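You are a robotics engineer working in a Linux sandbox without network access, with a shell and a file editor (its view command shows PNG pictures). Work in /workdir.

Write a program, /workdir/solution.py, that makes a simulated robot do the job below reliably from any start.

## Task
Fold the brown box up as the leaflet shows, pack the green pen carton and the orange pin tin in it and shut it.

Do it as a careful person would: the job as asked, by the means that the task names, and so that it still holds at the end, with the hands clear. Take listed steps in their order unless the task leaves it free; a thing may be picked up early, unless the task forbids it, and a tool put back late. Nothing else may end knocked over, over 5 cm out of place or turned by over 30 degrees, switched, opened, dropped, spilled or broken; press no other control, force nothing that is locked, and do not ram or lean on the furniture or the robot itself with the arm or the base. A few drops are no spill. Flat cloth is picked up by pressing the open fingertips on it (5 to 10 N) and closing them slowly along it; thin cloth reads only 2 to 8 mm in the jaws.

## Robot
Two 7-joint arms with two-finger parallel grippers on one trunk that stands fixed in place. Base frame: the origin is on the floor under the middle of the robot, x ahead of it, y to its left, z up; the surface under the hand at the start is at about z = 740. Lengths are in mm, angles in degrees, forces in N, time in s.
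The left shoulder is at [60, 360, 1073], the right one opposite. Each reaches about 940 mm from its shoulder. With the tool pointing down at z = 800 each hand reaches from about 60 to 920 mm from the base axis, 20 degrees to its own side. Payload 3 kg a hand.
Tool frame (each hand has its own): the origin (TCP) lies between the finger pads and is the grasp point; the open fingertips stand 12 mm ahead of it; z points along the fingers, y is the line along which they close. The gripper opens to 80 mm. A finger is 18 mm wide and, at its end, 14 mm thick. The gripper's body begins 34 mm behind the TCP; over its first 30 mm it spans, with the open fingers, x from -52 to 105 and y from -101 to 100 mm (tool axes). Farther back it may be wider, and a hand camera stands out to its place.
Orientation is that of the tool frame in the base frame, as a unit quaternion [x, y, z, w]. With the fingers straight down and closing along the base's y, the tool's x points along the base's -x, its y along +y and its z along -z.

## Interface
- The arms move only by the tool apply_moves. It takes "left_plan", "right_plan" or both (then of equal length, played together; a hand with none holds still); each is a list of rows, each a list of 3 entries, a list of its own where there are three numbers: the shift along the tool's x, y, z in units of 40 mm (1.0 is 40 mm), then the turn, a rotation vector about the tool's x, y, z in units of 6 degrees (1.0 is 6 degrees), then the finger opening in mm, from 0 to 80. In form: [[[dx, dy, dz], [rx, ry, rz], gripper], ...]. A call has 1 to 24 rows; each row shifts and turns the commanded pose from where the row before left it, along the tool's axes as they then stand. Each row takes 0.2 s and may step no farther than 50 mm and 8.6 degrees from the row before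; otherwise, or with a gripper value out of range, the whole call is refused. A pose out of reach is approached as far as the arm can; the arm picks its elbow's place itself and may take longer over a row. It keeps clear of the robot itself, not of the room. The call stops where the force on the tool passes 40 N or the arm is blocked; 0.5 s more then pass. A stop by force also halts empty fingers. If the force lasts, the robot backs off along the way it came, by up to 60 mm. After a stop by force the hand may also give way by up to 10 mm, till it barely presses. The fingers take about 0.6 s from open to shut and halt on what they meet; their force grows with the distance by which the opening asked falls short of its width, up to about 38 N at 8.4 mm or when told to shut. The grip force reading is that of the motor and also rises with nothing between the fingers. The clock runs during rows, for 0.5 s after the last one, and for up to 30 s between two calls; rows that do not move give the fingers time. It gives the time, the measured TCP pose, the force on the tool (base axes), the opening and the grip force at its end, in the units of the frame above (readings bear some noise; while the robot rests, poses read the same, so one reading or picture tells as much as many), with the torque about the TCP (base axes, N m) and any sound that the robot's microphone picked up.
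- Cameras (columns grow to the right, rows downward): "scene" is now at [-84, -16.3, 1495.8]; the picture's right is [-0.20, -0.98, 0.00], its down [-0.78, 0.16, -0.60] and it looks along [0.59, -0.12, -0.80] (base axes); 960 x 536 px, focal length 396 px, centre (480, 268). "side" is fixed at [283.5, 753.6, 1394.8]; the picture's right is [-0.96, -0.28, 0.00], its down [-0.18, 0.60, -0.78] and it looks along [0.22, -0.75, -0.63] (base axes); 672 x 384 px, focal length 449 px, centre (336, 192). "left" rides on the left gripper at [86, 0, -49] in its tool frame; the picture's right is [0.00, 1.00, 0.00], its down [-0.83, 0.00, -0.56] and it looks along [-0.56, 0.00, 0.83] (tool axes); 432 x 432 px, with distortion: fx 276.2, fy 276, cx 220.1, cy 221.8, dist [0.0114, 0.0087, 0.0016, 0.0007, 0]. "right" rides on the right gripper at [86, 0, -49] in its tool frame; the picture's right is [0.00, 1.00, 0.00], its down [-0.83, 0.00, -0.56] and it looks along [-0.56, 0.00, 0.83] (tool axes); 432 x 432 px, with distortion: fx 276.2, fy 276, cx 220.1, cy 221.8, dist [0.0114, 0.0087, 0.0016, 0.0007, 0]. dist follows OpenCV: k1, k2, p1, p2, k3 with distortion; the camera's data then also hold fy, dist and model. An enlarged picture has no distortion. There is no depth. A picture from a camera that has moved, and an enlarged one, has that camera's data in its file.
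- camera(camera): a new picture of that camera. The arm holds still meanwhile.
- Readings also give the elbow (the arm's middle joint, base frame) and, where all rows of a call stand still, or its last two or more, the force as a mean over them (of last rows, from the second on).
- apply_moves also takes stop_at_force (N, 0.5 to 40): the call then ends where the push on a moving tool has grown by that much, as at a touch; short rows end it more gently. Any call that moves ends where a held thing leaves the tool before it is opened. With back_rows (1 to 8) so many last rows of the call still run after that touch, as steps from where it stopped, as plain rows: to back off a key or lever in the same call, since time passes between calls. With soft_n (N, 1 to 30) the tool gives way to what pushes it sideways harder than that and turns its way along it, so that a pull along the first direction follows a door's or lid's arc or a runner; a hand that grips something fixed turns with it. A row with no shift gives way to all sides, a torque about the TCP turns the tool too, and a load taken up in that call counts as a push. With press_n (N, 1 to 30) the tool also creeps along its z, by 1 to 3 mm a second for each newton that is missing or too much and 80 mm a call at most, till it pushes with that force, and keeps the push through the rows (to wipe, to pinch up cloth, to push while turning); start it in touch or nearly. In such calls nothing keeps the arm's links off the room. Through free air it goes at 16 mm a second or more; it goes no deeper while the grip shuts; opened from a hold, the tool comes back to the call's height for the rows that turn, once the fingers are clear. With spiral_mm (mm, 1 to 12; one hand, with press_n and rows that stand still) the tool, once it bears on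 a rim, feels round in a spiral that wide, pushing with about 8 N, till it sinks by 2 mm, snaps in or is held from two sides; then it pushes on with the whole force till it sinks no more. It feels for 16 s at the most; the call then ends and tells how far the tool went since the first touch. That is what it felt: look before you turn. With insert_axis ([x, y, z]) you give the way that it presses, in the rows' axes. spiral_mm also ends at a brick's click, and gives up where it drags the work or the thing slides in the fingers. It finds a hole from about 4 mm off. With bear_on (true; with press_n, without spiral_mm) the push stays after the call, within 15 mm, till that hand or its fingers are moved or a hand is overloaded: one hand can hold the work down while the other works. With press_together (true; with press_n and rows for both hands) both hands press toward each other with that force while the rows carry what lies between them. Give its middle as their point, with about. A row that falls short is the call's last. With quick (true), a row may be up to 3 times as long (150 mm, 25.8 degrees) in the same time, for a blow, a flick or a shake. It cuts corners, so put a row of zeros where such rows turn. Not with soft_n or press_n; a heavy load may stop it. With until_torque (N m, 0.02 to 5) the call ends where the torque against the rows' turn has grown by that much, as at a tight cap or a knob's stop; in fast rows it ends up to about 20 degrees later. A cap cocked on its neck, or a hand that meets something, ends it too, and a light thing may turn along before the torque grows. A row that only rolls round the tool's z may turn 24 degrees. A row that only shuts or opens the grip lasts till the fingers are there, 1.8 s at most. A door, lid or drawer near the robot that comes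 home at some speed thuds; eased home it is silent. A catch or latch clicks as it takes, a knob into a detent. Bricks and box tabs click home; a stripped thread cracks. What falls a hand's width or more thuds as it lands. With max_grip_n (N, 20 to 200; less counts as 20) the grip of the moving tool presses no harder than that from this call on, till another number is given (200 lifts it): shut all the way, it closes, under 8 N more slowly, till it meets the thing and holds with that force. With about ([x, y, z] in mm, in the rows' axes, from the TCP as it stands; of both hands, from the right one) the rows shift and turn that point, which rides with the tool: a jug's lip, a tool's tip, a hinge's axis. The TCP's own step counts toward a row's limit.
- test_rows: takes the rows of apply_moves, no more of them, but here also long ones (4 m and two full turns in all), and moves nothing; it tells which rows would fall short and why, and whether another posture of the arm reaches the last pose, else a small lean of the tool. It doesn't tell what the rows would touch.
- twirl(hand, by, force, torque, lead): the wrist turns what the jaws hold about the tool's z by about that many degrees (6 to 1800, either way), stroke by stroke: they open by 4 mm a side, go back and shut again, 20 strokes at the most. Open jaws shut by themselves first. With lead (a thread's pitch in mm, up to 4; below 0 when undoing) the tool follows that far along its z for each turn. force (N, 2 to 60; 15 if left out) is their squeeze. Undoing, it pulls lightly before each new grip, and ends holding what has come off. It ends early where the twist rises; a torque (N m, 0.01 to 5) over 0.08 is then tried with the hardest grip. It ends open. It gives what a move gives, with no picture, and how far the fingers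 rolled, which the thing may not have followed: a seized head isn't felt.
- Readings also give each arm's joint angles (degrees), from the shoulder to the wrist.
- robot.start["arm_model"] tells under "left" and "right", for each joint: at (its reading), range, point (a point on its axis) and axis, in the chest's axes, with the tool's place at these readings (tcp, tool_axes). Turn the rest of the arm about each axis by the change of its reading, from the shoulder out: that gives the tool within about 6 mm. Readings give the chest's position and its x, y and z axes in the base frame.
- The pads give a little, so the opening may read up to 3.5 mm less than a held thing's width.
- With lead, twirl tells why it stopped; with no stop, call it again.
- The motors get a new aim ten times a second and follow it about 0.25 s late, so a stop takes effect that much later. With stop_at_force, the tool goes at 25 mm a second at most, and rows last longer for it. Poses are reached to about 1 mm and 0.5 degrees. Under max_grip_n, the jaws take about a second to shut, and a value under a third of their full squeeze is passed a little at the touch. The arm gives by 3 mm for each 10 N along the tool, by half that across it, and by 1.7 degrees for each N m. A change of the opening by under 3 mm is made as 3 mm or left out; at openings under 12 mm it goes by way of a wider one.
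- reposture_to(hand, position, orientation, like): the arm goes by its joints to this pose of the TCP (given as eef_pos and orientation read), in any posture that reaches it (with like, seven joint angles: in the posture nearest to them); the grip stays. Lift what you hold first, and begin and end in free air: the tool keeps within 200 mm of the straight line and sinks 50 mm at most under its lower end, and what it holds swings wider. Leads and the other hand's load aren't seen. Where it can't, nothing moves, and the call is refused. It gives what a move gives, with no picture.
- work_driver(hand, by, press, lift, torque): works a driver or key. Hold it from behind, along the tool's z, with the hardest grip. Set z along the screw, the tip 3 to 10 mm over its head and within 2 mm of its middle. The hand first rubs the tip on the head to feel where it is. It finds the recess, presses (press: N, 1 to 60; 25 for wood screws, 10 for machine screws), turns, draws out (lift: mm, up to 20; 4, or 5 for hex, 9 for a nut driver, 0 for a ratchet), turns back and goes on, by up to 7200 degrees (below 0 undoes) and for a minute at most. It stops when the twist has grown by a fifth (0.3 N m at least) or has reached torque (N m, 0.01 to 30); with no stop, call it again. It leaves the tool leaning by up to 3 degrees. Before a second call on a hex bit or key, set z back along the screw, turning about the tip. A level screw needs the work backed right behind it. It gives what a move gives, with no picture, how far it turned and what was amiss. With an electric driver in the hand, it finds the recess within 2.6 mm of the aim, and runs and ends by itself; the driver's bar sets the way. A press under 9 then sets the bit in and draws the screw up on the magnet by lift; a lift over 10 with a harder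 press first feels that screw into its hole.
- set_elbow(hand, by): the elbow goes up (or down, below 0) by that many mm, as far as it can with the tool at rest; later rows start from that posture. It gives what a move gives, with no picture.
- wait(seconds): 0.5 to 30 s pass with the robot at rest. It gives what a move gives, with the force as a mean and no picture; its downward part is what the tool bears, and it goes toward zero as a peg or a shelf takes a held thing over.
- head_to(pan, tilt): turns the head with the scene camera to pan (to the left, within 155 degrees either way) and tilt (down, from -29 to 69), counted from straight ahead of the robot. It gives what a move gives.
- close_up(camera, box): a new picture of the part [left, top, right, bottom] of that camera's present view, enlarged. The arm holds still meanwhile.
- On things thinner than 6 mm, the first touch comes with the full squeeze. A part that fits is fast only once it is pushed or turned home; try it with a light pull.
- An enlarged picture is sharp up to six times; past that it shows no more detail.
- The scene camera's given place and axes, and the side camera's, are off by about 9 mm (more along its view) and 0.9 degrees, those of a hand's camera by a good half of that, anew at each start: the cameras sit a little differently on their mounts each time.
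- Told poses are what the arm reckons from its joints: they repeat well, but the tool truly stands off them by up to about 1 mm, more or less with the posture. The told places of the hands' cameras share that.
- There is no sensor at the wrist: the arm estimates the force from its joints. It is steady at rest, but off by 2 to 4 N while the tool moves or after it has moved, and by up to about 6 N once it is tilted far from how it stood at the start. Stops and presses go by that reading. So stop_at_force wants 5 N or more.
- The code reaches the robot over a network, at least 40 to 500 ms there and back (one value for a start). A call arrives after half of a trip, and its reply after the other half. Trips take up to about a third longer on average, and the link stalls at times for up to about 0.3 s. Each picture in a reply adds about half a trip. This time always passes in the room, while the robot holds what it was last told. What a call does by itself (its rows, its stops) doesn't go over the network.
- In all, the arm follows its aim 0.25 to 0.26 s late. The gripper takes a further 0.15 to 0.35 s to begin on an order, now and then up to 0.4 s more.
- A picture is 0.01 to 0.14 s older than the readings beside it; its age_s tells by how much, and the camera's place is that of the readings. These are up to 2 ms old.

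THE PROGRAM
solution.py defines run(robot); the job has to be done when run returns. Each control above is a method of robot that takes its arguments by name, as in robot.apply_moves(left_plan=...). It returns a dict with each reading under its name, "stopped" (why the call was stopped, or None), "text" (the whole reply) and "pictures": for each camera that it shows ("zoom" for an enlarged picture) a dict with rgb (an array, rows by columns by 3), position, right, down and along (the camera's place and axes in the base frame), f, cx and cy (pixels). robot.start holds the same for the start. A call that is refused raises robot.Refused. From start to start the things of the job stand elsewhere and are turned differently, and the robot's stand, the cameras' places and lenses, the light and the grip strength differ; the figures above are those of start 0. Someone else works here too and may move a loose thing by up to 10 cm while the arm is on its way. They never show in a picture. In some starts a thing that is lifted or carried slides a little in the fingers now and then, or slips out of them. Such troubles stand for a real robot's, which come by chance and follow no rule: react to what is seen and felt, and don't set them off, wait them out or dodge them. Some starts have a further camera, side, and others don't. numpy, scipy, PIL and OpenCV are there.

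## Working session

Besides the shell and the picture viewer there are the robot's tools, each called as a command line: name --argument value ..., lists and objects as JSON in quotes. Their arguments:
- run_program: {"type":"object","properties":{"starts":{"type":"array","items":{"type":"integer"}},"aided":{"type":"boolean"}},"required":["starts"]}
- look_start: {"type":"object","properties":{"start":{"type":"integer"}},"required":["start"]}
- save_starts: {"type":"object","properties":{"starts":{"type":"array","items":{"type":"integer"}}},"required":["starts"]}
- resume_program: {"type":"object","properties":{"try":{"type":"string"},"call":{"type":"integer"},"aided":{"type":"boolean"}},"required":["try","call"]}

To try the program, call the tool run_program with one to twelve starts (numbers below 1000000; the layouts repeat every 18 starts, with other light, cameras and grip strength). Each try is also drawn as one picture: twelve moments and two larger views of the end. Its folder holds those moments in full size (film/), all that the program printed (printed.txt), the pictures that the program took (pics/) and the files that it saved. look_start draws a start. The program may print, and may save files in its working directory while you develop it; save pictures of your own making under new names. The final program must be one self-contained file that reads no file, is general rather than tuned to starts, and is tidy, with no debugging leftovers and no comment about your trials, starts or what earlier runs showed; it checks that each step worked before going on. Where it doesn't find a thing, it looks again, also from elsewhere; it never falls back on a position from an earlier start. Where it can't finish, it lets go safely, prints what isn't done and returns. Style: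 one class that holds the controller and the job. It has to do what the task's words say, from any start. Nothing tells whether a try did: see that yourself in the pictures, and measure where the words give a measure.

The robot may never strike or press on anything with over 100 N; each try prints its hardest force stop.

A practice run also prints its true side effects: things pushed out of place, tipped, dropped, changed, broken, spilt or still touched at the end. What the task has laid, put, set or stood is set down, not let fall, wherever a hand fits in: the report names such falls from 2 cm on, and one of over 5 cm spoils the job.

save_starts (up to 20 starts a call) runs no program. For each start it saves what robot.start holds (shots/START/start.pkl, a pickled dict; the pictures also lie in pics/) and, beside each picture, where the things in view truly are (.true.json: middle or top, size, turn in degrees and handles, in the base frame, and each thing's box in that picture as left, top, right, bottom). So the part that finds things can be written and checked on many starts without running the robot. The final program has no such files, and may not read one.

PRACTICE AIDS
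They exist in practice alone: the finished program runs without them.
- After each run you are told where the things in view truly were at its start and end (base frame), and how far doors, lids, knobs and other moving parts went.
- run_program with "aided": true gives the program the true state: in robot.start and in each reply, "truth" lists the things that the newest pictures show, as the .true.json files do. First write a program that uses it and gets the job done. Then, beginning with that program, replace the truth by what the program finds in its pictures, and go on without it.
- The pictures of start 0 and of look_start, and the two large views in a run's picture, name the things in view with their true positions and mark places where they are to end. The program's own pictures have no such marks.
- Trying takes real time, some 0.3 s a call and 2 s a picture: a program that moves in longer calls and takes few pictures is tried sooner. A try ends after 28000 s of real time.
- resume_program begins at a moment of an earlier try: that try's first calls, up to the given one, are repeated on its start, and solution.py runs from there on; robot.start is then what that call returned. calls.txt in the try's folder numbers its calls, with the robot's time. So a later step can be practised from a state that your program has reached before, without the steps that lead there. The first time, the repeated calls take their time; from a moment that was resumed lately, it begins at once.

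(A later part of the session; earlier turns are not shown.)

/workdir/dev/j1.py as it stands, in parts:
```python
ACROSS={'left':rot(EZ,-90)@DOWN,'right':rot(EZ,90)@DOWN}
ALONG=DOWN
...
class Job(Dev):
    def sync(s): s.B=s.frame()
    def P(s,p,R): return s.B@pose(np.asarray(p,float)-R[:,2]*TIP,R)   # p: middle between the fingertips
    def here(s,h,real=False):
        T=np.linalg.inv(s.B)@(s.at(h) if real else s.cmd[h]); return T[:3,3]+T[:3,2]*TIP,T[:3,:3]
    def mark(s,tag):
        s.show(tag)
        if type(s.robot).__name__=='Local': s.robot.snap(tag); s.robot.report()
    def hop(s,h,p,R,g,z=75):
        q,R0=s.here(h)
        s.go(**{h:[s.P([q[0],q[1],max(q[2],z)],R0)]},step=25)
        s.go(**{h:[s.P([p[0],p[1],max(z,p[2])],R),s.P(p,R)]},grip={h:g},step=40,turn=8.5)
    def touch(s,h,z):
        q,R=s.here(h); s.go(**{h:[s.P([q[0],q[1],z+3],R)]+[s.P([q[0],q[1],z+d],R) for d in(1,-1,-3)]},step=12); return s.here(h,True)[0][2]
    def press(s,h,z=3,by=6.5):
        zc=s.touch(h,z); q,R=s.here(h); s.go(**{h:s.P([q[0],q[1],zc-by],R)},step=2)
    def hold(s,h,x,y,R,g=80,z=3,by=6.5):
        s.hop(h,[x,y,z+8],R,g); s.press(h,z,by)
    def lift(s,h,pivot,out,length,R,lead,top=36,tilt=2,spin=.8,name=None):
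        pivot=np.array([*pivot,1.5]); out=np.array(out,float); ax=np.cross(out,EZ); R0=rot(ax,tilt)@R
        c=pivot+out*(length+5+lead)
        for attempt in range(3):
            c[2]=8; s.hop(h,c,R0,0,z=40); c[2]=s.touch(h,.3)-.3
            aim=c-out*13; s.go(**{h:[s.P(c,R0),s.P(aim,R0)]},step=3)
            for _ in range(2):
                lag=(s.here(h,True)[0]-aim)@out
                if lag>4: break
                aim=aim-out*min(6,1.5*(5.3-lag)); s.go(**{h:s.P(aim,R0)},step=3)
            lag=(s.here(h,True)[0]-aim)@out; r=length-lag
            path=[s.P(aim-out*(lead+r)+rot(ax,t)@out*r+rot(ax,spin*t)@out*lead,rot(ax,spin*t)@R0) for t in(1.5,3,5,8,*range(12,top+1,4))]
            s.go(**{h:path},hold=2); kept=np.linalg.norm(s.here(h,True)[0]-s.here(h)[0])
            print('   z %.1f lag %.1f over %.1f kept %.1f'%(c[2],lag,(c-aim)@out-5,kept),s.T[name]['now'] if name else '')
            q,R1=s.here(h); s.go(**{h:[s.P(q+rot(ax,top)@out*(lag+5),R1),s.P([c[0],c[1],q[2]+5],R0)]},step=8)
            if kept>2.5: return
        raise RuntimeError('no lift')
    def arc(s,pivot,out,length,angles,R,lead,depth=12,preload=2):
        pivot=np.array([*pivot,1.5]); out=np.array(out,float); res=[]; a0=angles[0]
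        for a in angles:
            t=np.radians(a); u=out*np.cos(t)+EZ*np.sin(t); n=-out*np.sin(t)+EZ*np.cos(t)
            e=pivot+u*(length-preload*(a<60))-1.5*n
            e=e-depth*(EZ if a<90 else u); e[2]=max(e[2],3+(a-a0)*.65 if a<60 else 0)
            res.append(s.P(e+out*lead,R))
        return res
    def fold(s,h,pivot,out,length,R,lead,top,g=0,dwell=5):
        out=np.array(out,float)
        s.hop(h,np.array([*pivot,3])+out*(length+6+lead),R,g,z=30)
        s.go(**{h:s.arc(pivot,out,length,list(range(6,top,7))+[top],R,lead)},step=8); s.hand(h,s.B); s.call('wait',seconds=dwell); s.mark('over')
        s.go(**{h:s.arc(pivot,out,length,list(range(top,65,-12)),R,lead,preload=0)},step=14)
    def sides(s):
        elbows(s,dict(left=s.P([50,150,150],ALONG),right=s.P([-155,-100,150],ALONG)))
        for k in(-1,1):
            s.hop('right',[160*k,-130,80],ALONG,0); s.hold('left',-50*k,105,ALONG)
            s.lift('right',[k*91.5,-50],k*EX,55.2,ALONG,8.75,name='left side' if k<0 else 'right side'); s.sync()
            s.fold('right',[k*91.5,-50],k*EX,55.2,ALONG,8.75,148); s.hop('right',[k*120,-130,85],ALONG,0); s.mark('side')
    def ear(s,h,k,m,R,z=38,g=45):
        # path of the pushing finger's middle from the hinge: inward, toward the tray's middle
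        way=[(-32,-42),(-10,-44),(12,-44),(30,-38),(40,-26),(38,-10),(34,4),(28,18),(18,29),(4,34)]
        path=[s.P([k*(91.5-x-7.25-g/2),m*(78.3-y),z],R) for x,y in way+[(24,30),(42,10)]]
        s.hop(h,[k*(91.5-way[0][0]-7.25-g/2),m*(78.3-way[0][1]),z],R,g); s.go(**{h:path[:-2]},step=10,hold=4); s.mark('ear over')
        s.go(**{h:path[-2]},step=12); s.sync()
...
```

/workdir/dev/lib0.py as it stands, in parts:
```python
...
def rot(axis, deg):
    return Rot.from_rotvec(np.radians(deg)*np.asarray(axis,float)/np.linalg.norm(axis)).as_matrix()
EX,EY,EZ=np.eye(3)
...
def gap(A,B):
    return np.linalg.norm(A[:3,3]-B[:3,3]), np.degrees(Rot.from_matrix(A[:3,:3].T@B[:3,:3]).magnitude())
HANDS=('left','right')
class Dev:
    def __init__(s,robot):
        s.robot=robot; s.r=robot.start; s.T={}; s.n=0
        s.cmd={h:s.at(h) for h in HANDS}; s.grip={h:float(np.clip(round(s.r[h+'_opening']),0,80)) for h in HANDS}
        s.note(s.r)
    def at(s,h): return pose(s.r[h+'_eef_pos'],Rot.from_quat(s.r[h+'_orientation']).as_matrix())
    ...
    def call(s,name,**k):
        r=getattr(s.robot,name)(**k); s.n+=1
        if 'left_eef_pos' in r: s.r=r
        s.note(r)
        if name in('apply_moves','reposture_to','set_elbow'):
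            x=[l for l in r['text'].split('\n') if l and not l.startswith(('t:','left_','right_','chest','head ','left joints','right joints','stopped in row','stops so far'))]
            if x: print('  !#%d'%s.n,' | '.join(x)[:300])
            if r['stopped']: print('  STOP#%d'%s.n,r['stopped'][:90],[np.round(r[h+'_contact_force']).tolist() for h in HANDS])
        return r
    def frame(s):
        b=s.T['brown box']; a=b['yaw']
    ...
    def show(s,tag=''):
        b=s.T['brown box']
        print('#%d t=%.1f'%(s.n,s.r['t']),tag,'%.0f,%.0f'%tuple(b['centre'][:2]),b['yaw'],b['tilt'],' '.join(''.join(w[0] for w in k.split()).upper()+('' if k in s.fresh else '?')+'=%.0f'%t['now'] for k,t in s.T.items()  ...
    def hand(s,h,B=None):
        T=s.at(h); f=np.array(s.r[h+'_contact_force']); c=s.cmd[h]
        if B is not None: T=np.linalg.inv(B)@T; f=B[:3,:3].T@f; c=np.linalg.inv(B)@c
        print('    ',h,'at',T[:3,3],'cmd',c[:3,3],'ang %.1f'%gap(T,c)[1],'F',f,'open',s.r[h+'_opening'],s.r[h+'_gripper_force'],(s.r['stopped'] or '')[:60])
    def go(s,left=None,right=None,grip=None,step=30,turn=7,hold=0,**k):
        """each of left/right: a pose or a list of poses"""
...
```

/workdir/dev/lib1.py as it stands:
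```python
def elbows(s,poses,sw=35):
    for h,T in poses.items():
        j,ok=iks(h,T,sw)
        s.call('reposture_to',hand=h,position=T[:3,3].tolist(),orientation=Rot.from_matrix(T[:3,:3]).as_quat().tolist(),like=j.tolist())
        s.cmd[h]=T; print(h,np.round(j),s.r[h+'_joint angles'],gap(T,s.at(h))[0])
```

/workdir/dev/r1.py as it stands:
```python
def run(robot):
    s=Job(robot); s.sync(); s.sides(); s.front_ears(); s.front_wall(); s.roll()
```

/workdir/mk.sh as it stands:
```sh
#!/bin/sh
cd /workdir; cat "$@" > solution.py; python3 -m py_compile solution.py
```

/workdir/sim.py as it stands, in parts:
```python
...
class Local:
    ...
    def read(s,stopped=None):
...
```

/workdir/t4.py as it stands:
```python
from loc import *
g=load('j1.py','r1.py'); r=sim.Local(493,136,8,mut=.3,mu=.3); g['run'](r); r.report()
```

View /workdir/m0.png

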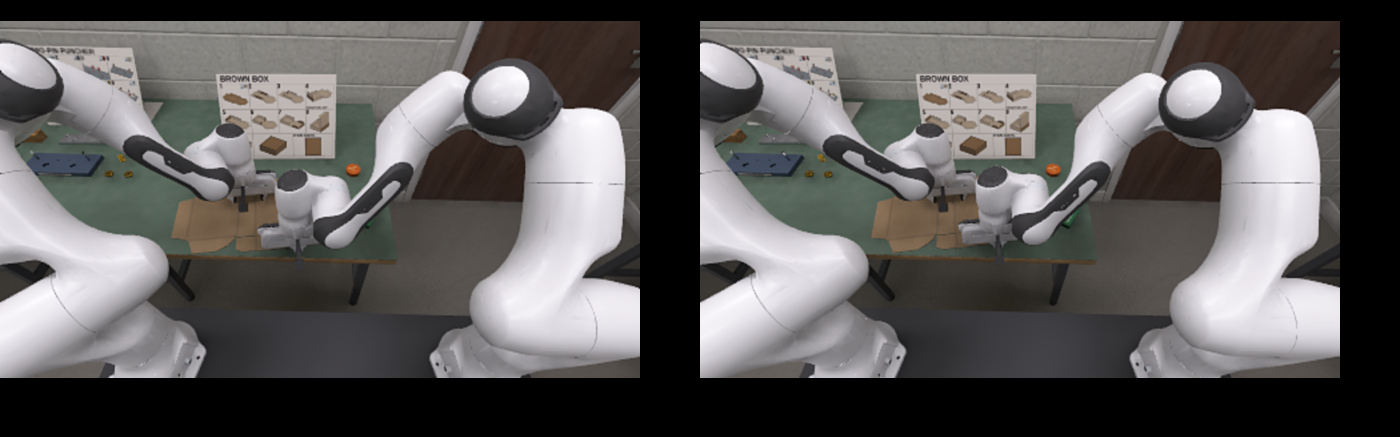

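```bash
cd /workdir && sed -i "s/if r\['stopped'\]: print('  STOP/if r['stopped'] and not getattr(s,'quiet',0): print('  STOP/" dev/lib0.py && cat > dev/r4.py <<'E'
def run(robot):
    s=Job(robot); s.sync(); h='right'; s.quiet=1; told=0
    s.go(left=s.P([50,200,200],ALONG))
    c=np.array([220.,-60,0])
    for name,R,g in[('up',ALONG,0),('Y2',rot(EY,-2)@ALONG,0),('X2Y2',rot(EX,2)@rot(EY,-2)@ALONG,0),('X4Y4',rot(EX,4)@rot(EY,-4)@ALONG,0),('upopen',ALONG,30)]:
        s.hop(h,c+8*EZ,R,g,z=30); r=s.go(**{h:s.P(c-4*EZ,R)},step=1,stop_at_force=5); z0=s.here(h,True)[0][2]; res=[]
        for v,over in[(1,3),(2,1),(2,3),(4,1),(4,3)]:
            s.go(**{h:s.P(c+(z0+8-over)*EZ,R)}); r=s.go(**{h:s.P(c+(z0-over)*EZ,R)},step=v)
            res.append('v%d/%d:%s z%.1f F%.0f'%(v,over,'STOP' if r['stopped'] else '',s.here(h,True)[0][2]-z0,r[h+'_contact_force'][2]))
            if r['stopped'] and not told: told=1; print(r['text'][:600].replace('\n','|'))
        for over in(-.3,.5,1.5):
            s.go(**{h:s.P(c+(z0+3)*EZ,R)}); s.go(**{h:s.P(c+(z0-over)*EZ,R)},step=.7); r=s.go(**{h:s.P(c+(z0-over)*EZ-12*EX,R)},step=3)
            res.append('slide%.1f:%s lag%.1f'%(over,'STOP' if r['stopped'] else '',s.here(h,True)[0][0]-c[0]+12))
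        print(name,'z0 %.1f'%z0,' | '.join(res))
    s.hop(h,c+40*EZ,ALONG,0)
E
./mk.sh dev/lib0.py dev/kin.py dev/lib1.py dev/j1.py dev/r4.py
```

```text
(no output)
```

run_program --starts '[9]' --aided true

```text
start 9: the program ran to its end; ended at 160 s after 113 calls; force stops 1, the hardest at 40 N; side effects: none; picture: runs/028_start9/film.png
truly, at the start (base frame, mm): brown box middle [372.0, 118.0, 741.0], turned 0.0 degrees; green pen carton middle [333.0, -199.0, 749.0], turned -70.0 degrees; brown box inside top [372.0, 120.0, 743.0], turned 0.0 degrees; orange pin tin middle [494.0, -201.0, 749.0], turned 127.0 degrees; brown box right back ear middle [491.0, 226.0, 741.0], turned to 0.0 degrees (shut 90.0, open 0.0); brown box right lid wing middle [480.0, 335.0, 741.0], turned to 0.0 degrees (shut 90.0, open 0.0); brown box right side middle [491.0, 119.0, 741.0], turned to 0.0 degrees (shut 90.0, open 0.0); brown box back wall middle [372.0, 228.0, 741.0], turned to -0.0 degrees (shut 90.0, open 0.0); brown box lid middle [371.0, 332.0, 741.0], turned to 0.0 degrees (shut 90.0, open 0.0); brown box inner wall middle [372.0, -52.0, 741.0], turned to -0.0 degrees (shut 90.0, open 0.0); brown box right front ear middle [491.0, 11.0, 741.0], turned to -0.0 degrees (shut 90.0, open 0.0); brown box wall top middle [372.0, -22.0, 741.0], turned to -0.0 degrees (shut 90.0, open 0.0); brown box front wall middle [372.0, 9.0, 741.0], turned to -0.0 degrees (shut 90.0, open 0.0); brown box lid flap middle [371.0, 431.0, 741.0], turned to 0.0 degrees (shut 90.0, open 0.0); box leaflet middle [820.0, 38.0, 873.0], turned -81.0 degrees; brown box left back ear middle [253.0, 226.0, 741.0], turned to 0.0 degrees (shut 90.0, open 0.0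)
truly, at the end (base frame, mm): brown box middle [372.0, 118.0, 741.0], turned 0.0 degrees; green pen carton middle [333.0, -199.0, 749.0], turned -70.0 degrees; brown box inside top [372.0, 120.0, 743.0], turned 0.0 degrees; orange pin tin middle [494.0, -201.0, 749.0], turned 127.0 degrees; brown box right front ear middle [491.0, 11.0, 741.0], turned to -0.0 degrees (shut 90.0, open 0.0); brown box right side middle [491.0, 119.0, 741.0], turned to 0.0 degrees (shut 90.0, open 0.0); brown box right back ear middle [491.0, 226.0, 741.0], turned to 0.0 degrees (shut 90.0, open 0.0); brown box lid middle [371.0, 332.0, 741.0], turned to 0.0 degrees (shut 90.0, open 0.0); brown box right lid wing middle [480.0, 335.0, 741.0], turned to 0.0 degrees (shut 90.0, open 0.0); box leaflet middle [820.0, 38.0, 873.0], turned -81.0 degrees; brown box front wall middle [372.0, 9.0, 741.0], turned to -0.0 degrees (shut 90.0, open 0.0); brown box back wall middle [372.0, 228.0, 741.0], turned to -0.0 degrees (shut 90.0, open 0.0); brown box wall top middle [372.0, -22.0, 741.0], turned to -0.0 degrees (shut 90.0, open 0.0); brown box lid flap middle [371.0, 431.0, 741.0], turned to 0.0 degrees (shut 90.0, open 0.0); brown box inner wall middle [372.0, -52.0, 741.0], turned to -0.0 degrees (shut 90.0, open 0.0); brown box left lid wing middle [263.0, 335.0, 741.0], turned to 0.0 degrees (shut 90.0, open 0.0)
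truly, parts that move: brown box right back ear turns from 90 (shut) to 0 (open) degrees: 0 at the start, 0 to 0 on the way, 0 at the end; brown box right lid wing turns from 90 (shut) to 0 (open) degrees: 0 at the start, 0 to 0 on the way, 0 at the end; brown box right side turns from 90 (shut) to 0 (open) degrees: 0 at the start, 0 to 0 on the way, 0 at the end; brown box back wall turns from 90 (shut) to 0 (open) degrees: -0 at the start, -0 to -0 on the way, -0 at the end; brown box lid turns from 90 (shut) to 0 (open) degrees: 0 at the start, 0 to 0 on the way, 0 at the end; brown box inner wall turns from 90 (shut) to 0 (open) degrees: -0 at the start, -0 to -0 on the way, -0 at the end; brown box right front ear turns from 90 (shut) to 0 (open) degrees: -0 at the start, -0 to -0 on the way, -0 at the end; brown box wall top turns from 90 (shut) to 0 (open) degrees: -0 at the start, -0 to -0 on the way, -0 at the end
t: 21.5|left_eef_pos: [422.5, 317.8, 952.5]|left_orientation: [-0.001, 1.0, -0.001, 0.0]|left_contact_force: [0.1, -0.3, -0.2]|left_torque: [0.14, -0.14, 0.05]|left_opening: 80.0|left_gripper_force: 0.0|left_joint angles: [5.4, -20.8, 1.3, 160.3, 0.8, 40.6, 6.1]|left_elbow: [24.9, 361.0, 1398.1]|right_eef_pos: [591.2, 58.5, 752.2]|right_orientation: [-0.003, 1.0, -0.003, 0.001]|right_contact_force: [-0.1, -0.3, 0.0]|right_torque: [0.22, 0.01, 0.16]|right_opening: 0.0|right_gripper_force: 0.0|right_joint angles: [30.3, 49.5, 8.7, 94.0, -11.4, 37.4, 44.8]|right_elbow: [306.9, -200.9, 1216.0]|rig
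up z0 0.1 v1/3: z0.0 F7 | v2/1: z-0.2 F2 | v2/3: z-0.3 F6 | v4/1: z0.0 F1 | v4/3:STOP z-0.2 F0 | slide-0.3: lag0.1 | slide0.5: lag0.3 | slide1.5: lag0.7
Y2 z0 0.3 v1/3: z0.0 F7 | v2/1: z-0.1 F2 | v2/3: z-0.2 F6 | v4/1: z0.0 F4 | v4/3: z-0.2 F6 | slide-0.3: lag0.7 | slide0.5: lag1.0 | slide1.5: lag1.2
X2Y2 z0 0.9 v1/3: z-0.3 F6 | v2/1: z-0.3 F3 | v2/3: z-0.2 F6 | v4/1: z-0.2 F4 | v4/3: z-0.4 F8 | slide-0.3: lag0.0 | slide0.5: lag1.1 | slide1.5: lag1.2
X4Y4 z0 1.6 v1/3: z-0.0 F5 | v2/1: z-0.1 F2 | v2/3: z-0.1 F8 | v4/1: z-0.0 F2 | v4/3: z-0.2 F6 | slide-0.3: lag0.1 | slide0.5: lag0.7 | slide1.5: lag1.0
upopen z0 -0.1 v1/3: z0.1 F6 | v2/1: z0.2 F2 | v2/3: z-0.1 F4 | v4/1: z-0.1 F2 | v4/3: z-0.0 F5 | slide-0.3: lag-0.4 | slide0.5: lag-0.5 | slide1.5: lag0.2
```

```bash
cd /workdir && python3 - <<'E'
t=open('dev/j1.py').read()
a=t.index('    def touch('); b=t.index('    def arc(')
t=t[:a]+'''    def touch(s,h,z):
        q,R=s.here(h); s.go(**{h:[s.P([q[0],q[1],z+d],R) for d in(4,2.8,1.7,.7,-.3,-1.3,-2.3)]},step=12); return s.here(h,True)[0][2]
    def press(s,h,z=3,by=6.5):
        for _ in range(3):
            zc=s.touch(h,z); q,R=s.here(h)
            if not s.r['stopped'] and not s.go(**{h:s.P([q[0],q[1],zc-by],R)},step=1.2)['stopped']: s.holder=(h,z,by); s.nstop=s.stops; return
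    def firm(s):
        if s.stops!=s.nstop: s.press(*s.holder)
    def hold(s,h,x,y,R,g=80,z=3,by=6.5):
        s.hop(h,[x,y,z+8],R,g); s.press(h,z,by)
    def lift(s,h,pivot,out,length,R,lead,top=36,tilt=2,spin=.8,name=None):
        pivot=np.array([*pivot,1.5]); out=np.array(out,float); ax=np.cross(out,EZ); R0=rot(out,2)@rot(ax,tilt)@R
        c=pivot+out*(length+5+lead)
        for attempt in range(4):
            s.sync(); c[2]=8; s.hop(h,c,R0,0,z=40); c[2]=s.touch(h,.6)-.1; s.firm()
            aim=c-out*13; s.go(**{h:[s.P(c,R0),s.P(aim,R0)]},step=2)
            for _ in range(2):
                lag=(s.here(h,True)[0]-aim)@out
                if lag>4 or s.r['stopped']: break
                aim=aim-out*min(6,1.5*(5.3-lag)); s.go(**{h:s.P(aim,R0)},step=2)
            if s.r['stopped']: s.hand(h,s.B); continue
            lag=(s.here(h,True)[0]-aim)@out; r=length-lag
            path=[s.P(aim-out*(lead+r)+rot(ax,t)@out*r+rot(ax,spin*t)@out*lead,rot(ax,spin*t)@R0) for t in(1.5,3,5,8,*range(12,top+1,4))]
            s.go(**{h:path},hold=2); kept=np.linalg.norm(s.here(h,True)[0]-s.here(h)[0])
            print('   z %.1f lag %.1f over %.1f kept %.1f'%(c[2],lag,(c-aim)@out-5,kept),s.T[name]['now'] if name else '')
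            q,R1=s.here(h); s.go(**{h:[s.P(q+rot(ax,top)@out*(lag+5),R1),s.P([c[0],c[1],q[2]+5],R0)]},step=8)
            if kept>2.5: return
        raise RuntimeError('no lift')
'''+t[b:]
open('dev/j1.py','w').write(t)
t=open('dev/lib0.py').read()
t=t.replace("s.T={}; s.n=0","s.T={}; s.n=0; s.stops=0").replace("""            if r['stopped']:
                for h in HANDS""","""            if r['stopped']:
                s.stops+=1
                for h in HANDS""").replace("r['stopped'][:90]","r['stopped'][:40]")
open('dev/lib0.py','w').write(t)
E
python3 t4.py | cut -c1-200 | grep -v "right at" | tail -4; ./mk.sh dev/lib0.py dev/kin.py dev/lib1.py dev/j1.py dev/r1.py
```

```text
#85 t=169.8 g 0 492,138 8 0 FW=90 WT=91 IW=91 LS=90 LFE=90 LBE=-9 RS=90 RFE=90 RBE=-15
      touches {}  clear 13 h2 h2
#88 t=173.7 rolled 492,138 8 0 FW=90 WT=90 IW=90 LS=90 LFE=90 LBE=-9 RS=90 RFE=90 RBE=-15
      touches {}  clear 13 h2 h2
```

run_program --starts '[5]' --aided true

```text
start 5: the program crashed; ended at 69 s after 33 calls; force stops 0; side effects: sbox is still touched; sbox lid is still touched; picture: runs/029_start5/film.png
truly, at the start (base frame, mm): brown box middle [493.0, 136.0, 742.0], turned 8.0 degrees; green pen carton middle [496.0, -169.0, 749.0], turned 150.0 degrees; brown box inside top [493.0, 138.0, 743.0], turned 8.0 degrees; orange pin tin middle [679.0, -115.0, 749.0], turned -70.0 degrees; brown box inner wall middle [518.0, -33.0, 742.0], turned to 0.0 degrees (shut 90.0, open 0.0); brown box wall top middle [513.0, -3.0, 742.0], turned to -0.0 degrees (shut 90.0, open 0.0); brown box back wall middle [477.0, 244.0, 742.0], turned to -0.1 degrees (shut 90.0, open 0.0); brown box right back ear middle [595.0, 260.0, 742.0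], turned to -0.0 degrees (shut 90.0, open 0.0); brown box right side middle [611.0, 154.0, 742.0], turned to -0.0 degrees (shut 90.0, open 0.0); brown box front wall middle [509.0, 28.0, 742.0], turned to 0.0 degrees (shut 90.0, open 0.0); brown box right front ear middle [626.0, 47.0, 742.0], turned to 0.0 degrees (shut 90.0, open 0.0); brown box lid middle [462.0, 347.0, 742.0], turned to 0.1 degrees (shut 90.0, open 0.0); brown box left front ear middle [391.0, 12.0, 742.0], turned to 0.0 degrees (shut 90.0, open 0.0); brown box right lid wing middle [568.0, 366.0, 742.0], turned to -0.0 degrees (shut 90.0, open 0.0); brown box left back ear middle [359.0, 225.0, 742.0], turned to -0.0 degrees (shut 90.0, open 0.0); brown box left side middle [375.0, 119.0, 742.0], turned to -0.0 degrees (shut 90.0, open 0.0)
truly, at the end (base frame, mm): brown box middle [509.0, 136.0, 741.0], turned 14.0 degrees; green pen carton middle [496.0, -169.0, 749.0], turned 150.0 degrees; brown box inside top [508.0, 138.0, 743.0], turned 14.0 degrees; orange pin tin middle [679.0, -115.0, 749.0], turned -70.0 degrees; brown box back wall middle [483.0, 242.0, 741.0], turned to 0.0 degrees (shut 90.0, open 0.0); brown box right back ear middle [599.0, 268.0, 742.0], turned to 0.9 degrees (shut 90.0, open 0.0); brown box left side middle [393.0, 108.0, 742.0], turned to 0.2 degrees (shut 90.0, open 0.0); brown box left front ear middle [418.0, 4.0, 742.0], turned to 0.0 degrees (shut 90.0, open 0.0); brown box lid middle [459.0, 343.0, 741.0], turned to 0.0 degrees (shut 90.0, open 0.0); brown box right side middle [625.0, 164.0, 742.0], turned to 0.0 degrees (shut 90.0, open 0.0); brown box right lid wing middle [563.0, 372.0, 742.0], turned to 0.2 degrees (shut 90.0, open 0.0); brown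 box left back ear middle [368.0, 213.0, 742.0], turned to 0.0 degrees (shut 90.0, open 0.0); brown box front wall middle [534.0, 30.0, 742.0], turned to 0.1 degrees (shut 90.0, open 0.0); brown box left lid wing middle [353.0, 321.0, 742.0], turned to 0.1 degrees (shut 90.0, open 0.0); brown box wall top middle [542.0, 0.0, 742.0], turned to -0.0 degrees (shut 90.0, open 0.0); brown box inner wall middle [549.0, -30.0, 742.0], turned to -0.0 degrees (shut 90.0, open 0.0)
truly, parts that move: brown box inner wall turns from 90 (shut) to 0 (open) degrees: 0 at the start, 0 to 0 on the way, -0 at the end; brown box wall top turns from 90 (shut) to 0 (open) degrees: -0 at the start, -0 to -0 on the way, -0 at the end; brown box back wall turns from 90 (shut) to 0 (open) degrees: -0.1 at the start, -0.1 to -0 on the way, 0 at the end; brown box right back ear turns from 90 (shut) to 0 (open) degrees: -0 at the start, -0 to 1 on the way, 0.9 at the end; brown box right side turns from 90 (shut) to 0 (open) degrees: -0 at the start, -0 to -0 on the way, 0 at the end; brown box front wall turns from 90 (shut) to 0 (open) degrees: 0 at the start, 0 to 0.1 on the way, 0.1 at the end; brown box right front ear turns from 90 (shut) to 0 (open) degrees: 0 at the start, 0 to 0 on the way, 0 at the end; brown box lid turns from 90 (shut) to 0 (open) degrees: 0.1 at the start, 0 to 0.1 on the way, 0 at the end
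left [-77.  35.  84. 140. -50.  48.  51.] [-77.1, 32.7, 83.1, 140.4, -47.6, 46.2, 49.5] 0.1455197067249252
right [-32.  35.  82. 138. -50.  48.  79.] [-31.0, 32.6, 81.1, 138.6, -47.2, 46.5, 77.1] 0.6627757140209822
   z 0.6 lag 4.8 over 10.1 kept 0.7 0.1
   z 0.5 lag 4.9 over 8.0 kept 1.2 0.9
   z 0.4 lag 4.3 over 8.0 kept 1.7 0.0
   z 0.7 lag 4.4 over 8.0 kept 1.7 0.2
Traceback (most recent call last):
  File "solution.py", line 256, in run
    s=Job(robot); s.sync(); s.sides(); s.front_ears(); s.front_wall(); s.roll()
                            ~~~~~~~^^
  File "solution.py", line 226, in sides
    s.lift('right',[k*91.5,-50],k*EX,55.2,ALONG,8.75,name='left side' if k<0 else 'right side'); s.sync()
    ~~~~~~^^^^^^^^^^^^^^^^^^^^^^^^^^^^^^^^^^^^^^^^^^^^^^^^^^^^^^^^^^^^^^^^^^^^^^^^^^^^^^^^^^^^^
  File "solution.py", line 208, in lift
    raise RuntimeError('no lift')
RuntimeError: no lift
```

```bash
cd /workdir && python3 - <<'E'
t=open('dev/j1.py').read()
t=t.replace("top=36,tilt=2,spin=.8,name=None","top=40,tilt=-2,spin=.25,name=None").replace("R0=rot(out,2)@rot(ax,tilt)@R","R0=rot(ax,tilt)@R")
a=t.index('    def sides('); b=t.index('    def ear(')
t=t[:a]+'''    def sides(s):
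        R=ACROSS['right']
        elbows(s,dict(left=s.P([50,150,150],ALONG),right=s.P([-155,-100,150],R)))
        for k in(-1,1):
            s.hop('right',[160*k,-130,80],R,0); s.hold('left',-52*k,95,ALONG)
            s.lift('right',[k*91.5,20],k*EX,55.2,R,14.5,name='left side' if k<0 else 'right side'); s.sync()
            s.fold('right',[k*91.5,-55],k*EX,55.2,R,14.5,148); s.hop('right',[k*120,-130,85],R,0); s.mark('side')
'''+t[b:]
open('dev/j1.py','w').write(t)
E
python3 t4.py | cut -c1-200 | grep -v "right at" | sed -n '3,14p;$p'; ./mk.sh dev/lib0.py dev/kin.py dev/lib1.py dev/j1.py dev/r1.py
```

```text
   z 0.4 lag 4.3 over 8.0 kept 4.3 38.5
#18 t=39.4 over 498,136 9 0 LS=142 LFE=-26 LBE=-29
#21 t=43.9 side 497,136 9 0 LS=83 LFE=-10 LBE=-12
   z 0.4 lag 4.5 over 8.0 kept 4.5 38.5
#37 t=79.0 over 493,135 8 0 LS=83 LFE=-10 LBE=-12 RS=141 RFE=-19 RBE=-21
      touches {} {'right joint 2 at limit', 'right joint 4 at limit', 'right out of reach'} clear -8 l7 disc
#40 t=83.5 side 493,135 8 0 LS=83 LFE=-10 LBE=-12 RS=82 RFE=-7 RBE=-8
      touches {} {'right joint 2 at limit', 'right out of reach'} clear 17 m7 disc
#48 t=99.5 ear over 492,135 8 0 LS=64 LFE=161 LBE=-8 RS=82 RFE=-7 RBE=-8
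      touches {'left front ear x right/shankp': 1.1} {'right joint 2 at limit', 'right out of reach'} clear -50 h2 m7
#49 t=100.6 ear 492,135 8 0 LS=79 LFE=146 LBE=-12 RS=82 RFE=-7 RBE=-8
      touches {} {'right joint 2 at limit', 'right out of reach'} clear -41 h2 m7
      touches {} {'right joint 2 at limit', 'right out of reach'} clear 77 h1 h2
```

run_program --starts '[9]' --aided true

```text
start 9: the program ran to its end; ended at 193 s after 92 calls; force stops 0; side effects: sbox is still touched; sbox back is still touched; sbox lid is still touched; picture: runs/030_start9/film.png
truly, at the start (base frame, mm): brown box middle [372.0, 118.0, 741.0], turned 0.0 degrees; green pen carton middle [333.0, -199.0, 749.0], turned -70.0 degrees; brown box inside top [372.0, 120.0, 743.0], turned 0.0 degrees; orange pin tin middle [494.0, -201.0, 749.0], turned 127.0 degrees; brown box right back ear middle [491.0, 226.0, 741.0], turned to 0.0 degrees (shut 90.0, open 0.0); brown box right lid wing middle [480.0, 335.0, 741.0], turned to 0.0 degrees (shut 90.0, open 0.0); brown box right side middle [491.0, 119.0, 741.0], turned to 0.0 degrees (shut 90.0, open 0.0); brown box back wall middle [372.0, 228.0, 741.0], turned to -0.0 degrees (shut 90.0, open 0.0); brown box lid middle [371.0, 332.0, 741.0], turned to 0.0 degrees (shut 90.0, open 0.0); brown box inner wall middle [372.0, -52.0, 741.0], turned to -0.0 degrees (shut 90.0, open 0.0); brown box right front ear middle [491.0, 11.0, 741.0], turned to -0.0 degrees (shut 90.0, open 0.0); brown box wall top middle [372.0, -22.0, 741.0], turned to -0.0 degrees (shut 90.0, open 0.0); brown box front wall middle [372.0, 9.0, 741.0], turned to -0.0 degrees (shut 90.0, open 0.0); brown box lid flap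 middle [371.0, 431.0, 741.0], turned to 0.0 degrees (shut 90.0, open 0.0); box leaflet middle [820.0, 38.0, 873.0], turned -81.0 degrees; brown box left back ear middle [253.0, 226.0, 741.0], turned to 0.0 degrees (shut 90.0, open 0.0)
truly, at the end (base frame, mm): brown box middle [379.0, 120.0, 741.0], turned 2.0 degrees; green pen carton middle [333.0, -199.0, 749.0], turned -70.0 degrees; brown box inside top [379.0, 122.0, 743.0], turned 2.0 degrees; orange pin tin middle [494.0, -201.0, 749.0], turned 127.0 degrees; brown box back wall middle [376.0, 229.0, 741.0], turned to 0.0 degrees (shut 90.0, open 0.0); brown box right back ear middle [479.0, 231.0, 767.0], turned to 0.2 degrees (shut 90.0, open 0.0); brown box right side middle [482.0, 124.0, 767.0], turned to 65.6 degrees (shut 90.0, open 0.0); brown box left front ear middle [289.0, 10.0, 769.0], turned to 1.2 degrees (shut 90.0, open 0.0); brown box front wall middle [383.0, 11.0, 742.0], turned to 0.1 degrees (shut 90.0, open 0.0); brown box wall top middle [384.0, -19.0, 743.0], turned to 26.2 degrees (shut 90.0, open 0.0); brown box inner wall middle [384.0, -44.0, 762.0], turned to 12.5 degrees (shut 90.0, open 0.0); brown box right front ear middle [458.0, 47.0, 779.0], turned to 94.5 degrees (shut 90.0, open 0.0); brown box left side middle [285.0, 117.0, 769.0], turned to 83.7 degrees (shut 90.0, open 0.0); brown box lid middle [372.0, 333.0, 742.0], turned to 0.0 degrees (shut 90.0, open 0.0); brown box right lid wing middle [480.0, 340.0, 742.0], turned to 0.3 degrees (shut 90.0, open 0.0); brown box left back ear middle [277.0, 224.0, 768.0], turned to -7.6 degrees (shut 90.0, open 0.0)
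truly, parts that move: brown box right back ear turns from 90 (shut) to 0 (open) degrees: 0 at the start, -11.6 to 0.2 on the way, 0.2 at the end; brown box right lid wing turns from 90 (shut) to 0 (open) degrees: 0 at the start, 0 to 0.3 on the way, 0.3 at the end; brown box right side turns from 90 (shut) to 0 (open) degrees: 0 at the start, 0 to 140.3 on the way, 65.6 at the end; brown box back wall turns from 90 (shut) to 0 (open) degrees: -0 at the start, -0 to -0 on the way, 0 at the end; brown box lid turns from 90 (shut) to 0 (open) degrees: 0 at the start, 0 to 0.1 on the way, 0 at the end; brown box inner wall turns from 90 (shut) to 0 (open) degrees: -0 at the start, -0 to 33 on the way, 12.5 at the end; brown box right front ear turns from 90 (shut) to 0 (open) degrees: -0 at the start, -11.6 to 171.5 on the way, 94.5 at the end; brown box wall top turns from 90 (shut) to 0 (open) degrees: -0 at the start, -0 to 26.2 on the way, 26.2 at the end
-52.  47.  14.] [-33.4, 34.3, 95.2, 150.4, -51.0, 46.1, 13.3] 0.42426406871193123
   z -1.6 lag 12.3 over 8.0 kept 0.4 0.1
   z -0.6 lag 5.2 over 8.0 kept 4.2 36.0
     right at [-71.  -55.7  40.7] cmd [-70.2 -55.   38. ] ang 0.3 F [-6.8 -2.5  9.6] open 0.0 19.9 
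#24 t=53.8 over 375,117 1.0 0 LBE=-21 LS=144 LFE=-21
#27 t=58.4 side 375,117 1.0 0 LBE=-8 LS=84 LFE=-8
   z 0.4 lag 4.9 over 8.0 kept 5.6 36.9
     right at [ 72.3 -55.   42.4] cmd [ 70.2 -55.   38. ] ang 0.2 F [ 1.1 -2.5  9.1] open 0.0 19.5 
#43 t=97.3 over 373,116 0.0 0 RBE=-12 RS=140 RFE=-12 LBE=-8 LS=84 LFE=-8
#46 t=102.1 side 373,116 0.0 0 RS=82 LBE=-8 LS=84 LFE?=-8
#54 t=119.0 ear over 384,119 3.0 0 RS=73 IW=1 WT=1 LBE=-8 LS=90
#55 t=120.2 ear 384,119 3.0 0 RS=73 IW=1 WT=1 LBE=-8 LS=118
#59 t=129.8 ear over 379,120 2.0 0 RS=64 IW=1 RFE=172 WT=1 LBE=-8 LS=84
#60 t=131.0 ear 379,120 2.0 0 RS=65 IW=1 RFE=148 WT=1 LBE=-8 LS=84
   z 0.3 lag 4.4 over 8.0 kept 3.1 33.0
#76 t=165.6 stage 1 379,120 2.0 0 RS=66 IW=12 RFE=94 WT=26 LBE=-8 LS=84 LFE=1
#77 t=167.9 back 379,120 2.0 0 RS=66 IW=12 RFE=94 WT=26 LBE=-8 LS=84 LFE=1
#79 t=171.7 B -190 379,120 2.0 0 RS=66 IW=12 RFE=94 WT=26 LBE=-8 LS=84 LFE=1
#80 t=173.2 B -160 379,120 2.0 0 RS=66 IW=12 RFE=94 WT=26 LBE=-8 LS=84 LFE=1
#81 t=174.8 B -135 379,120 2.0 0 RS=66 IW=12 RFE=94 WT=26 LBE=-8 LS=84 LFE=1
#82 t=176.1 B -115 379,120 2.0 0 RS=66 IW=12 RFE=94 WT=26 LBE=-8 LS=84 LFE=1
#83 t=177.2 B -100 379,120 2.0 0 RS=66 IW=12 RFE=94 WT=26 LBE=-8 LS=84 LFE=1
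#84 t=178.6 B -84 379,120 2.0 0 RS=66 IW=12 RFE=94 WT=26 LBE=-8 LS=84 LFE=1
#85 t=180.3 g 48 379,120 2.0 0 RS=66 IW=12 RFE=94 WT=26 LBE=-8 LS=84 LFE=1
     right at [-24.5 -66.5  57.7] cmd [-25.  -66.4  57.4] ang 0.2 F [0.3 1.8 0.5] open 47.5 0.0 
#86 t=182.4 g 41 379,120 2.0 0 RS=66 IW=12 RFE=94 WT=26 LBE=-8 LS=84 LFE=1
     right at [-24.3 -67.1  46.8] cmd [-25.  -67.1  46.9] ang 0.1 F [0.  1.  0.4] open 40.5 0.0 
#87 t=184.6 g 30 379,120 2.0 0 RS=66 IW=12 RFE=94 WT=26 LBE=-8 LS=84 LFE=1
     right at [-24.8 -70.6  38.3] cmd [-25.  -70.4  37.8] ang 0.2 F [-1.2  0.  -0.3] open 29.5 0.0 
#88 t=186.5 g 20 379,120 2.0 0 RS=66 IW=12 RFE=94 WT=26 LBE=-8 LS=84 LFE=1
     right at [-24.3 -74.6  29.2] cmd [-25.  -74.   29.3] ang 0.3 F [-0.5 -0.4  0.8] open 19.5 0.1 
#89 t=188.2 g 0 379,120 2.0 0 RS=66 IW=12 RFE=94 WT=26 LBE=-8 LS=84 LFE=1
     right at [-25.  -79.7  27.5] cmd [-25.  -79.   27.3] ang 0.3 F [-0.9  0.5 -0.5] open 0.0 19.6 
#92 t=192.6 rolled 379,120 2.0 0 RS=66 IW=12 RFE=94 WT=26 LBE=-8 LS=84 LFE=1
```

```bash
cd /workdir && ls runs/030_start9/film; python3 - <<'E'
from PIL import Image; import glob
fs=sorted(glob.glob('runs/030_start9/film/*'))[5:11]
print(Image.open(fs[0]).size)
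W=Image.new('RGB',(1350,700))
for i,f in enumerate(fs):
    W.paste(Image.open(f).crop((170,110,395,285)).resize((450,350),Image.LANCZOS),(i%3*450,i//3*350))
W.save('m0.png'); print(fs)
E
sed -n 44,56p runs/030_start9/calls.txt
```

```text
00_0s.png
01_15s.png
02_33s.png
03_48s.png
04_59s.png
05_82s.png
06_97s.png
07_118s.png
08_137s.png
09_153s.png
10_182s.png
11_193s.png
(640, 400)
['runs/030_start9/film/05_82s.png', 'runs/030_start9/film/06_97s.png', 'runs/030_start9/film/07_118s.png', 'runs/030_start9/film/08_137s.png', 'runs/030_start9/film/09_153s.png', 'runs/030_start9/film/10_182s.png']
44 99.5 s apply_moves
45 100.8 s apply_moves
46 102.1 s apply_moves
47 103.8 s apply_moves
48 105.6 s apply_moves
49 107.7 s apply_moves
50 109.2 s apply_moves
51 110.2 s apply_moves
52 112.5 s apply_moves
53 118.1 s apply_moves
54 119.0 s apply_moves
55 120.2 s apply_moves
56 121.3 s apply_moves
```

View /workdir/m0.png

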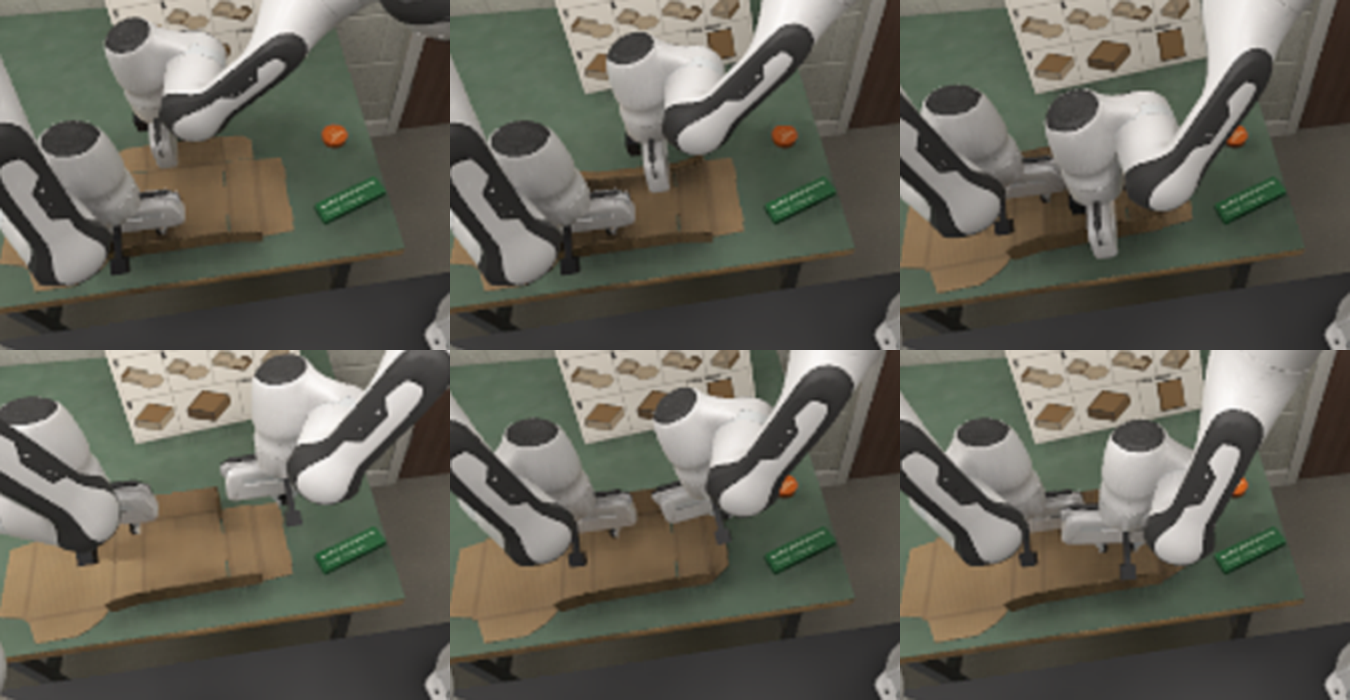

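```bash
cd /workdir && python3 - <<'E'
t=open('dev/j1.py').read()
t=t.replace("""        s.go(**{h:[s.P([q[0],q[1],max(q[2],z)],R0)]},step=25)
""","""        s.go(**{h:[s.P([q[0],q[1],max(q[2],z)],R0)]},step=25)
        if gap(s.cmd[h],s.at(h))[0]>2.5: s.cmd[h]=s.at(h)
""")
open('dev/j1.py','w').write(t)
E
cat > dev/r5.py <<'E'
def run(robot):
    s=Job(robot); s.sync(); s.show('start'); s.call('wait',seconds=5); s.show('waited')
    s.hop('left',[20,125,75],ALONG,80); s.show('above'); s.hold('left',20,125,ALONG); s.show('held')
    h='right'; R=ACROSS[h]; g=45; z=38; m=-1; k=-1
    way=[(-32,-42),(-10,-44),(0,-44),(12,-44),(21,-41),(30,-38),(40,-26)]
    s.hop(h,[k*(91.5-way[0][0]-7.25-g/2),m*(78.3-way[0][1]),z],R,g)
    for x,y in way:
        s.go(right=s.P([k*(91.5-x-7.25-g/2),m*(78.3-y),z],R),step=10); s.show(str(x)); s.hand(h,s.B)
E
./mk.sh dev/lib0.py dev/kin.py dev/lib1.py dev/j1.py dev/r5.py
```

```text
(no output)
```

resume_program --try "030_start9" --call 46 --aided true

```text
start 9: the program ran to its end; ended at 127 s after 16 calls; force stops 0; side effects: sbox is still touched; sbox lid is still touched; sbox left front ear is still touched; picture: runs/031_start9/film.png
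truly, at the start (base frame, mm): brown box middle [372.0, 118.0, 741.0], turned 0.0 degrees; green pen carton middle [333.0, -199.0, 749.0], turned -70.0 degrees; brown box inside top [372.0, 120.0, 743.0], turned 0.0 degrees; orange pin tin middle [494.0, -201.0, 749.0], turned 127.0 degrees; brown box right back ear middle [491.0, 226.0, 741.0], turned to 0.0 degrees (shut 90.0, open 0.0); brown box right lid wing middle [480.0, 335.0, 741.0], turned to 0.0 degrees (shut 90.0, open 0.0); brown box right side middle [491.0, 119.0, 741.0], turned to 0.0 degrees (shut 90.0, open 0.0); brown box back wall middle [372.0, 228.0, 741.0], turned to -0.0 degrees (shut 90.0, open 0.0); brown box lid middle [371.0, 332.0, 741.0], turned to 0.0 degrees (shut 90.0, open 0.0); brown box inner wall middle [372.0, -52.0, 741.0], turned to -0.0 degrees (shut 90.0, open 0.0); brown box right front ear middle [491.0, 11.0, 741.0], turned to -0.0 degrees (shut 90.0, open 0.0); brown box wall top middle [372.0, -22.0, 741.0], turned to -0.0 degrees (shut 90.0, open 0.0); brown box front wall middle [372.0, 9.0, 741.0], turned to -0.0 degrees (shut 90.0, open 0.0); brown box lid flap middle [371.0, 431.0, 741.0], turned to 0.0 degrees (shut 90.0, open 0.0); box leaflet middle [820.0, 38.0, 873.0], turned -81.0 degrees; brown box left back ear middle [253.0, 226.0, 741.0], turned to 0.0 degrees (shut 90.0, open 0.0)
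truly, at the end (base frame, mm): brown box middle [384.0, 120.0, 745.0], turned 3.0 degrees; green pen carton middle [333.0, -199.0, 749.0], turned -70.0 degrees; brown box inside top [384.0, 122.0, 747.0], turned 3.0 degrees; orange pin tin middle [494.0, -201.0, 749.0], turned 127.0 degrees; brown box back wall middle [378.0, 229.0, 741.0], turned to 2.6 degrees (shut 90.0, open 0.0); brown box left front ear middle [321.0, 11.0, 768.0], turned to 18.7 degrees (shut 90.0, open 0.0); brown box front wall middle [390.0, 11.0, 745.0], turned to -10.5 degrees (shut 90.0, open 0.0); brown box wall top middle [392.0, -20.0, 741.0], turned to 7.0 degrees (shut 90.0, open 0.0); brown box right back ear middle [479.0, 234.0, 766.0], turned to 0.3 degrees (shut 90.0, open 0.0); brown box inner wall middle [393.0, -50.0, 742.0], turned to 1.7 degrees (shut 90.0, open 0.0); brown box lid middle [372.0, 333.0, 741.0], turned to 0.1 degrees (shut 90.0, open 0.0); brown box left back ear middle [298.0, 224.0, 765.0], turned to -7.7 degrees (shut 90.0, open 0.0); brown box left side middle [308.0, 117.0, 768.0], turned to 123.4 degrees (shut 90.0, open 0.0); brown box right lid wing middle [480.0, 342.0, 742.0], turned to 0.2 degrees (shut 90.0, open 0.0); brown box right front ear middle [492.0, 19.0, 776.0], turned to -0.7 degrees (shut 90.0, open 0.0); brown box right side middle [486.0, 127.0, 771.0], turned to 68.1 degrees (shut 90.0, open 0.0)
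truly, parts that move: brown box right back ear turns from 90 (shut) to 0 (open) degrees: 0 at the start, -11.6 to 0.3 on the way, 0.3 at the end; brown box right lid wing turns from 90 (shut) to 0 (open) degrees: 0 at the start, 0 to 0.2 on the way, 0.2 at the end; brown box right side turns from 90 (shut) to 0 (open) degrees: 0 at the start, 0 to 140.3 on the way, 68.1 at the end; brown box back wall turns from 90 (shut) to 0 (open) degrees: -0 at the start, -0 to 2.6 on the way, 2.6 at the end; brown box lid turns from 90 (shut) to 0 (open) degrees: 0 at the start, 0 to 0.2 on the way, 0.1 at the end; brown box inner wall turns from 90 (shut) to 0 (open) degrees: -0 at the start, -0 to 3 on the way, 1.7 at the end; brown box right front ear turns from 90 (shut) to 0 (open) degrees: -0 at the start, -11.6 to -0 on the way, -0.7 at the end; brown box wall top turns from 90 (shut) to 0 (open) degrees: -0 at the start, -0 to 7 on the way, 7 at the end
#0 t=102.1 start 373,116 0.0 0 LBE=-8 LS=84 RS=82
#1 t=107.9 waited 373,116 0.0 0 LBE=-8 LS=84 RS=82
#3 t=110.7 above 373,116 0.0 0 LBE=-8 LS=84 RS=82 LFE?=-8
#7 t=116.8 held 373,116 0.0 0 LBE=-8 LS=84 RS=82 LFE?=-8
#10 t=120.9 -32 373,116 0.0 0 LBE=-8 LS=84 RS=82 LFE=-8
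     right at [ -93.5 -120.7   50.1] cmd [ -93.8 -120.3   50.3] ang 0.2 F [ 0.1 -0.7  0.5] open 44.8 0.1 
#11 t=122.2 -10 373,116 0.0 0 LBE=-8 LS=89 RS=82
     right at [ -71.7 -123.2   50.2] cmd [ -71.8 -122.3   50.3] ang 0.2 F [-0.5  0.7  0. ] open 44.8 0.4 
#12 t=123.2 0 373,116 0.0 0 LBE=-8 LS=91 RS=82 LFE=13
     right at [ -61.8 -122.6   50.1] cmd [ -61.8 -122.3   50.3] ang 0.2 F [-1.2 -2.1 -0.2] open 45.0 0.0 
#13 t=124.3 12 374,116 0.0 1 LBE=-8 LS=103 RS=82 FW=-3 LFE=17
     right at [ -50.3 -122.6   50. ] cmd [ -49.8 -122.3   50.3] ang 0.2 F [-2.4  0.5 -1.2] open 45.0 0.7 
#14 t=125.2 21 374,116 0.0 2 LBE=-8 BW=2 LS=116 RS=81 WT=3 FW=-8 IW=2 LFE=18
     right at [ -41.8 -121.4   49.7] cmd [ -40.8 -119.3   50.3] ang 0.5 F [-5.2 -4.7  0.7] open 45.5 1.7 
#15 t=126.2 30 378,117 1.0 3 LBE=-8 BW=2 LS=122 RS=75 WT=5 FW=-10 IW=3 LFE=19
     right at [ -33.4 -118.9   50.1] cmd [ -31.8 -116.3   50.3] ang 0.6 F [-5.3 -5.7  0. ] open 46.0 3.0 
#16 t=127.3 40 384,120 3.0 3 LBE=-8 BW=3 LS=124 RS=69 WT=7 FW=-10 IW=2 LFE=19
     right at [ -23.7 -107.3   52.8] cmd [ -21.8 -104.3   50.3] ang 1.0 F [-5.5 -9.   8. ] open 46.0 2.9
```

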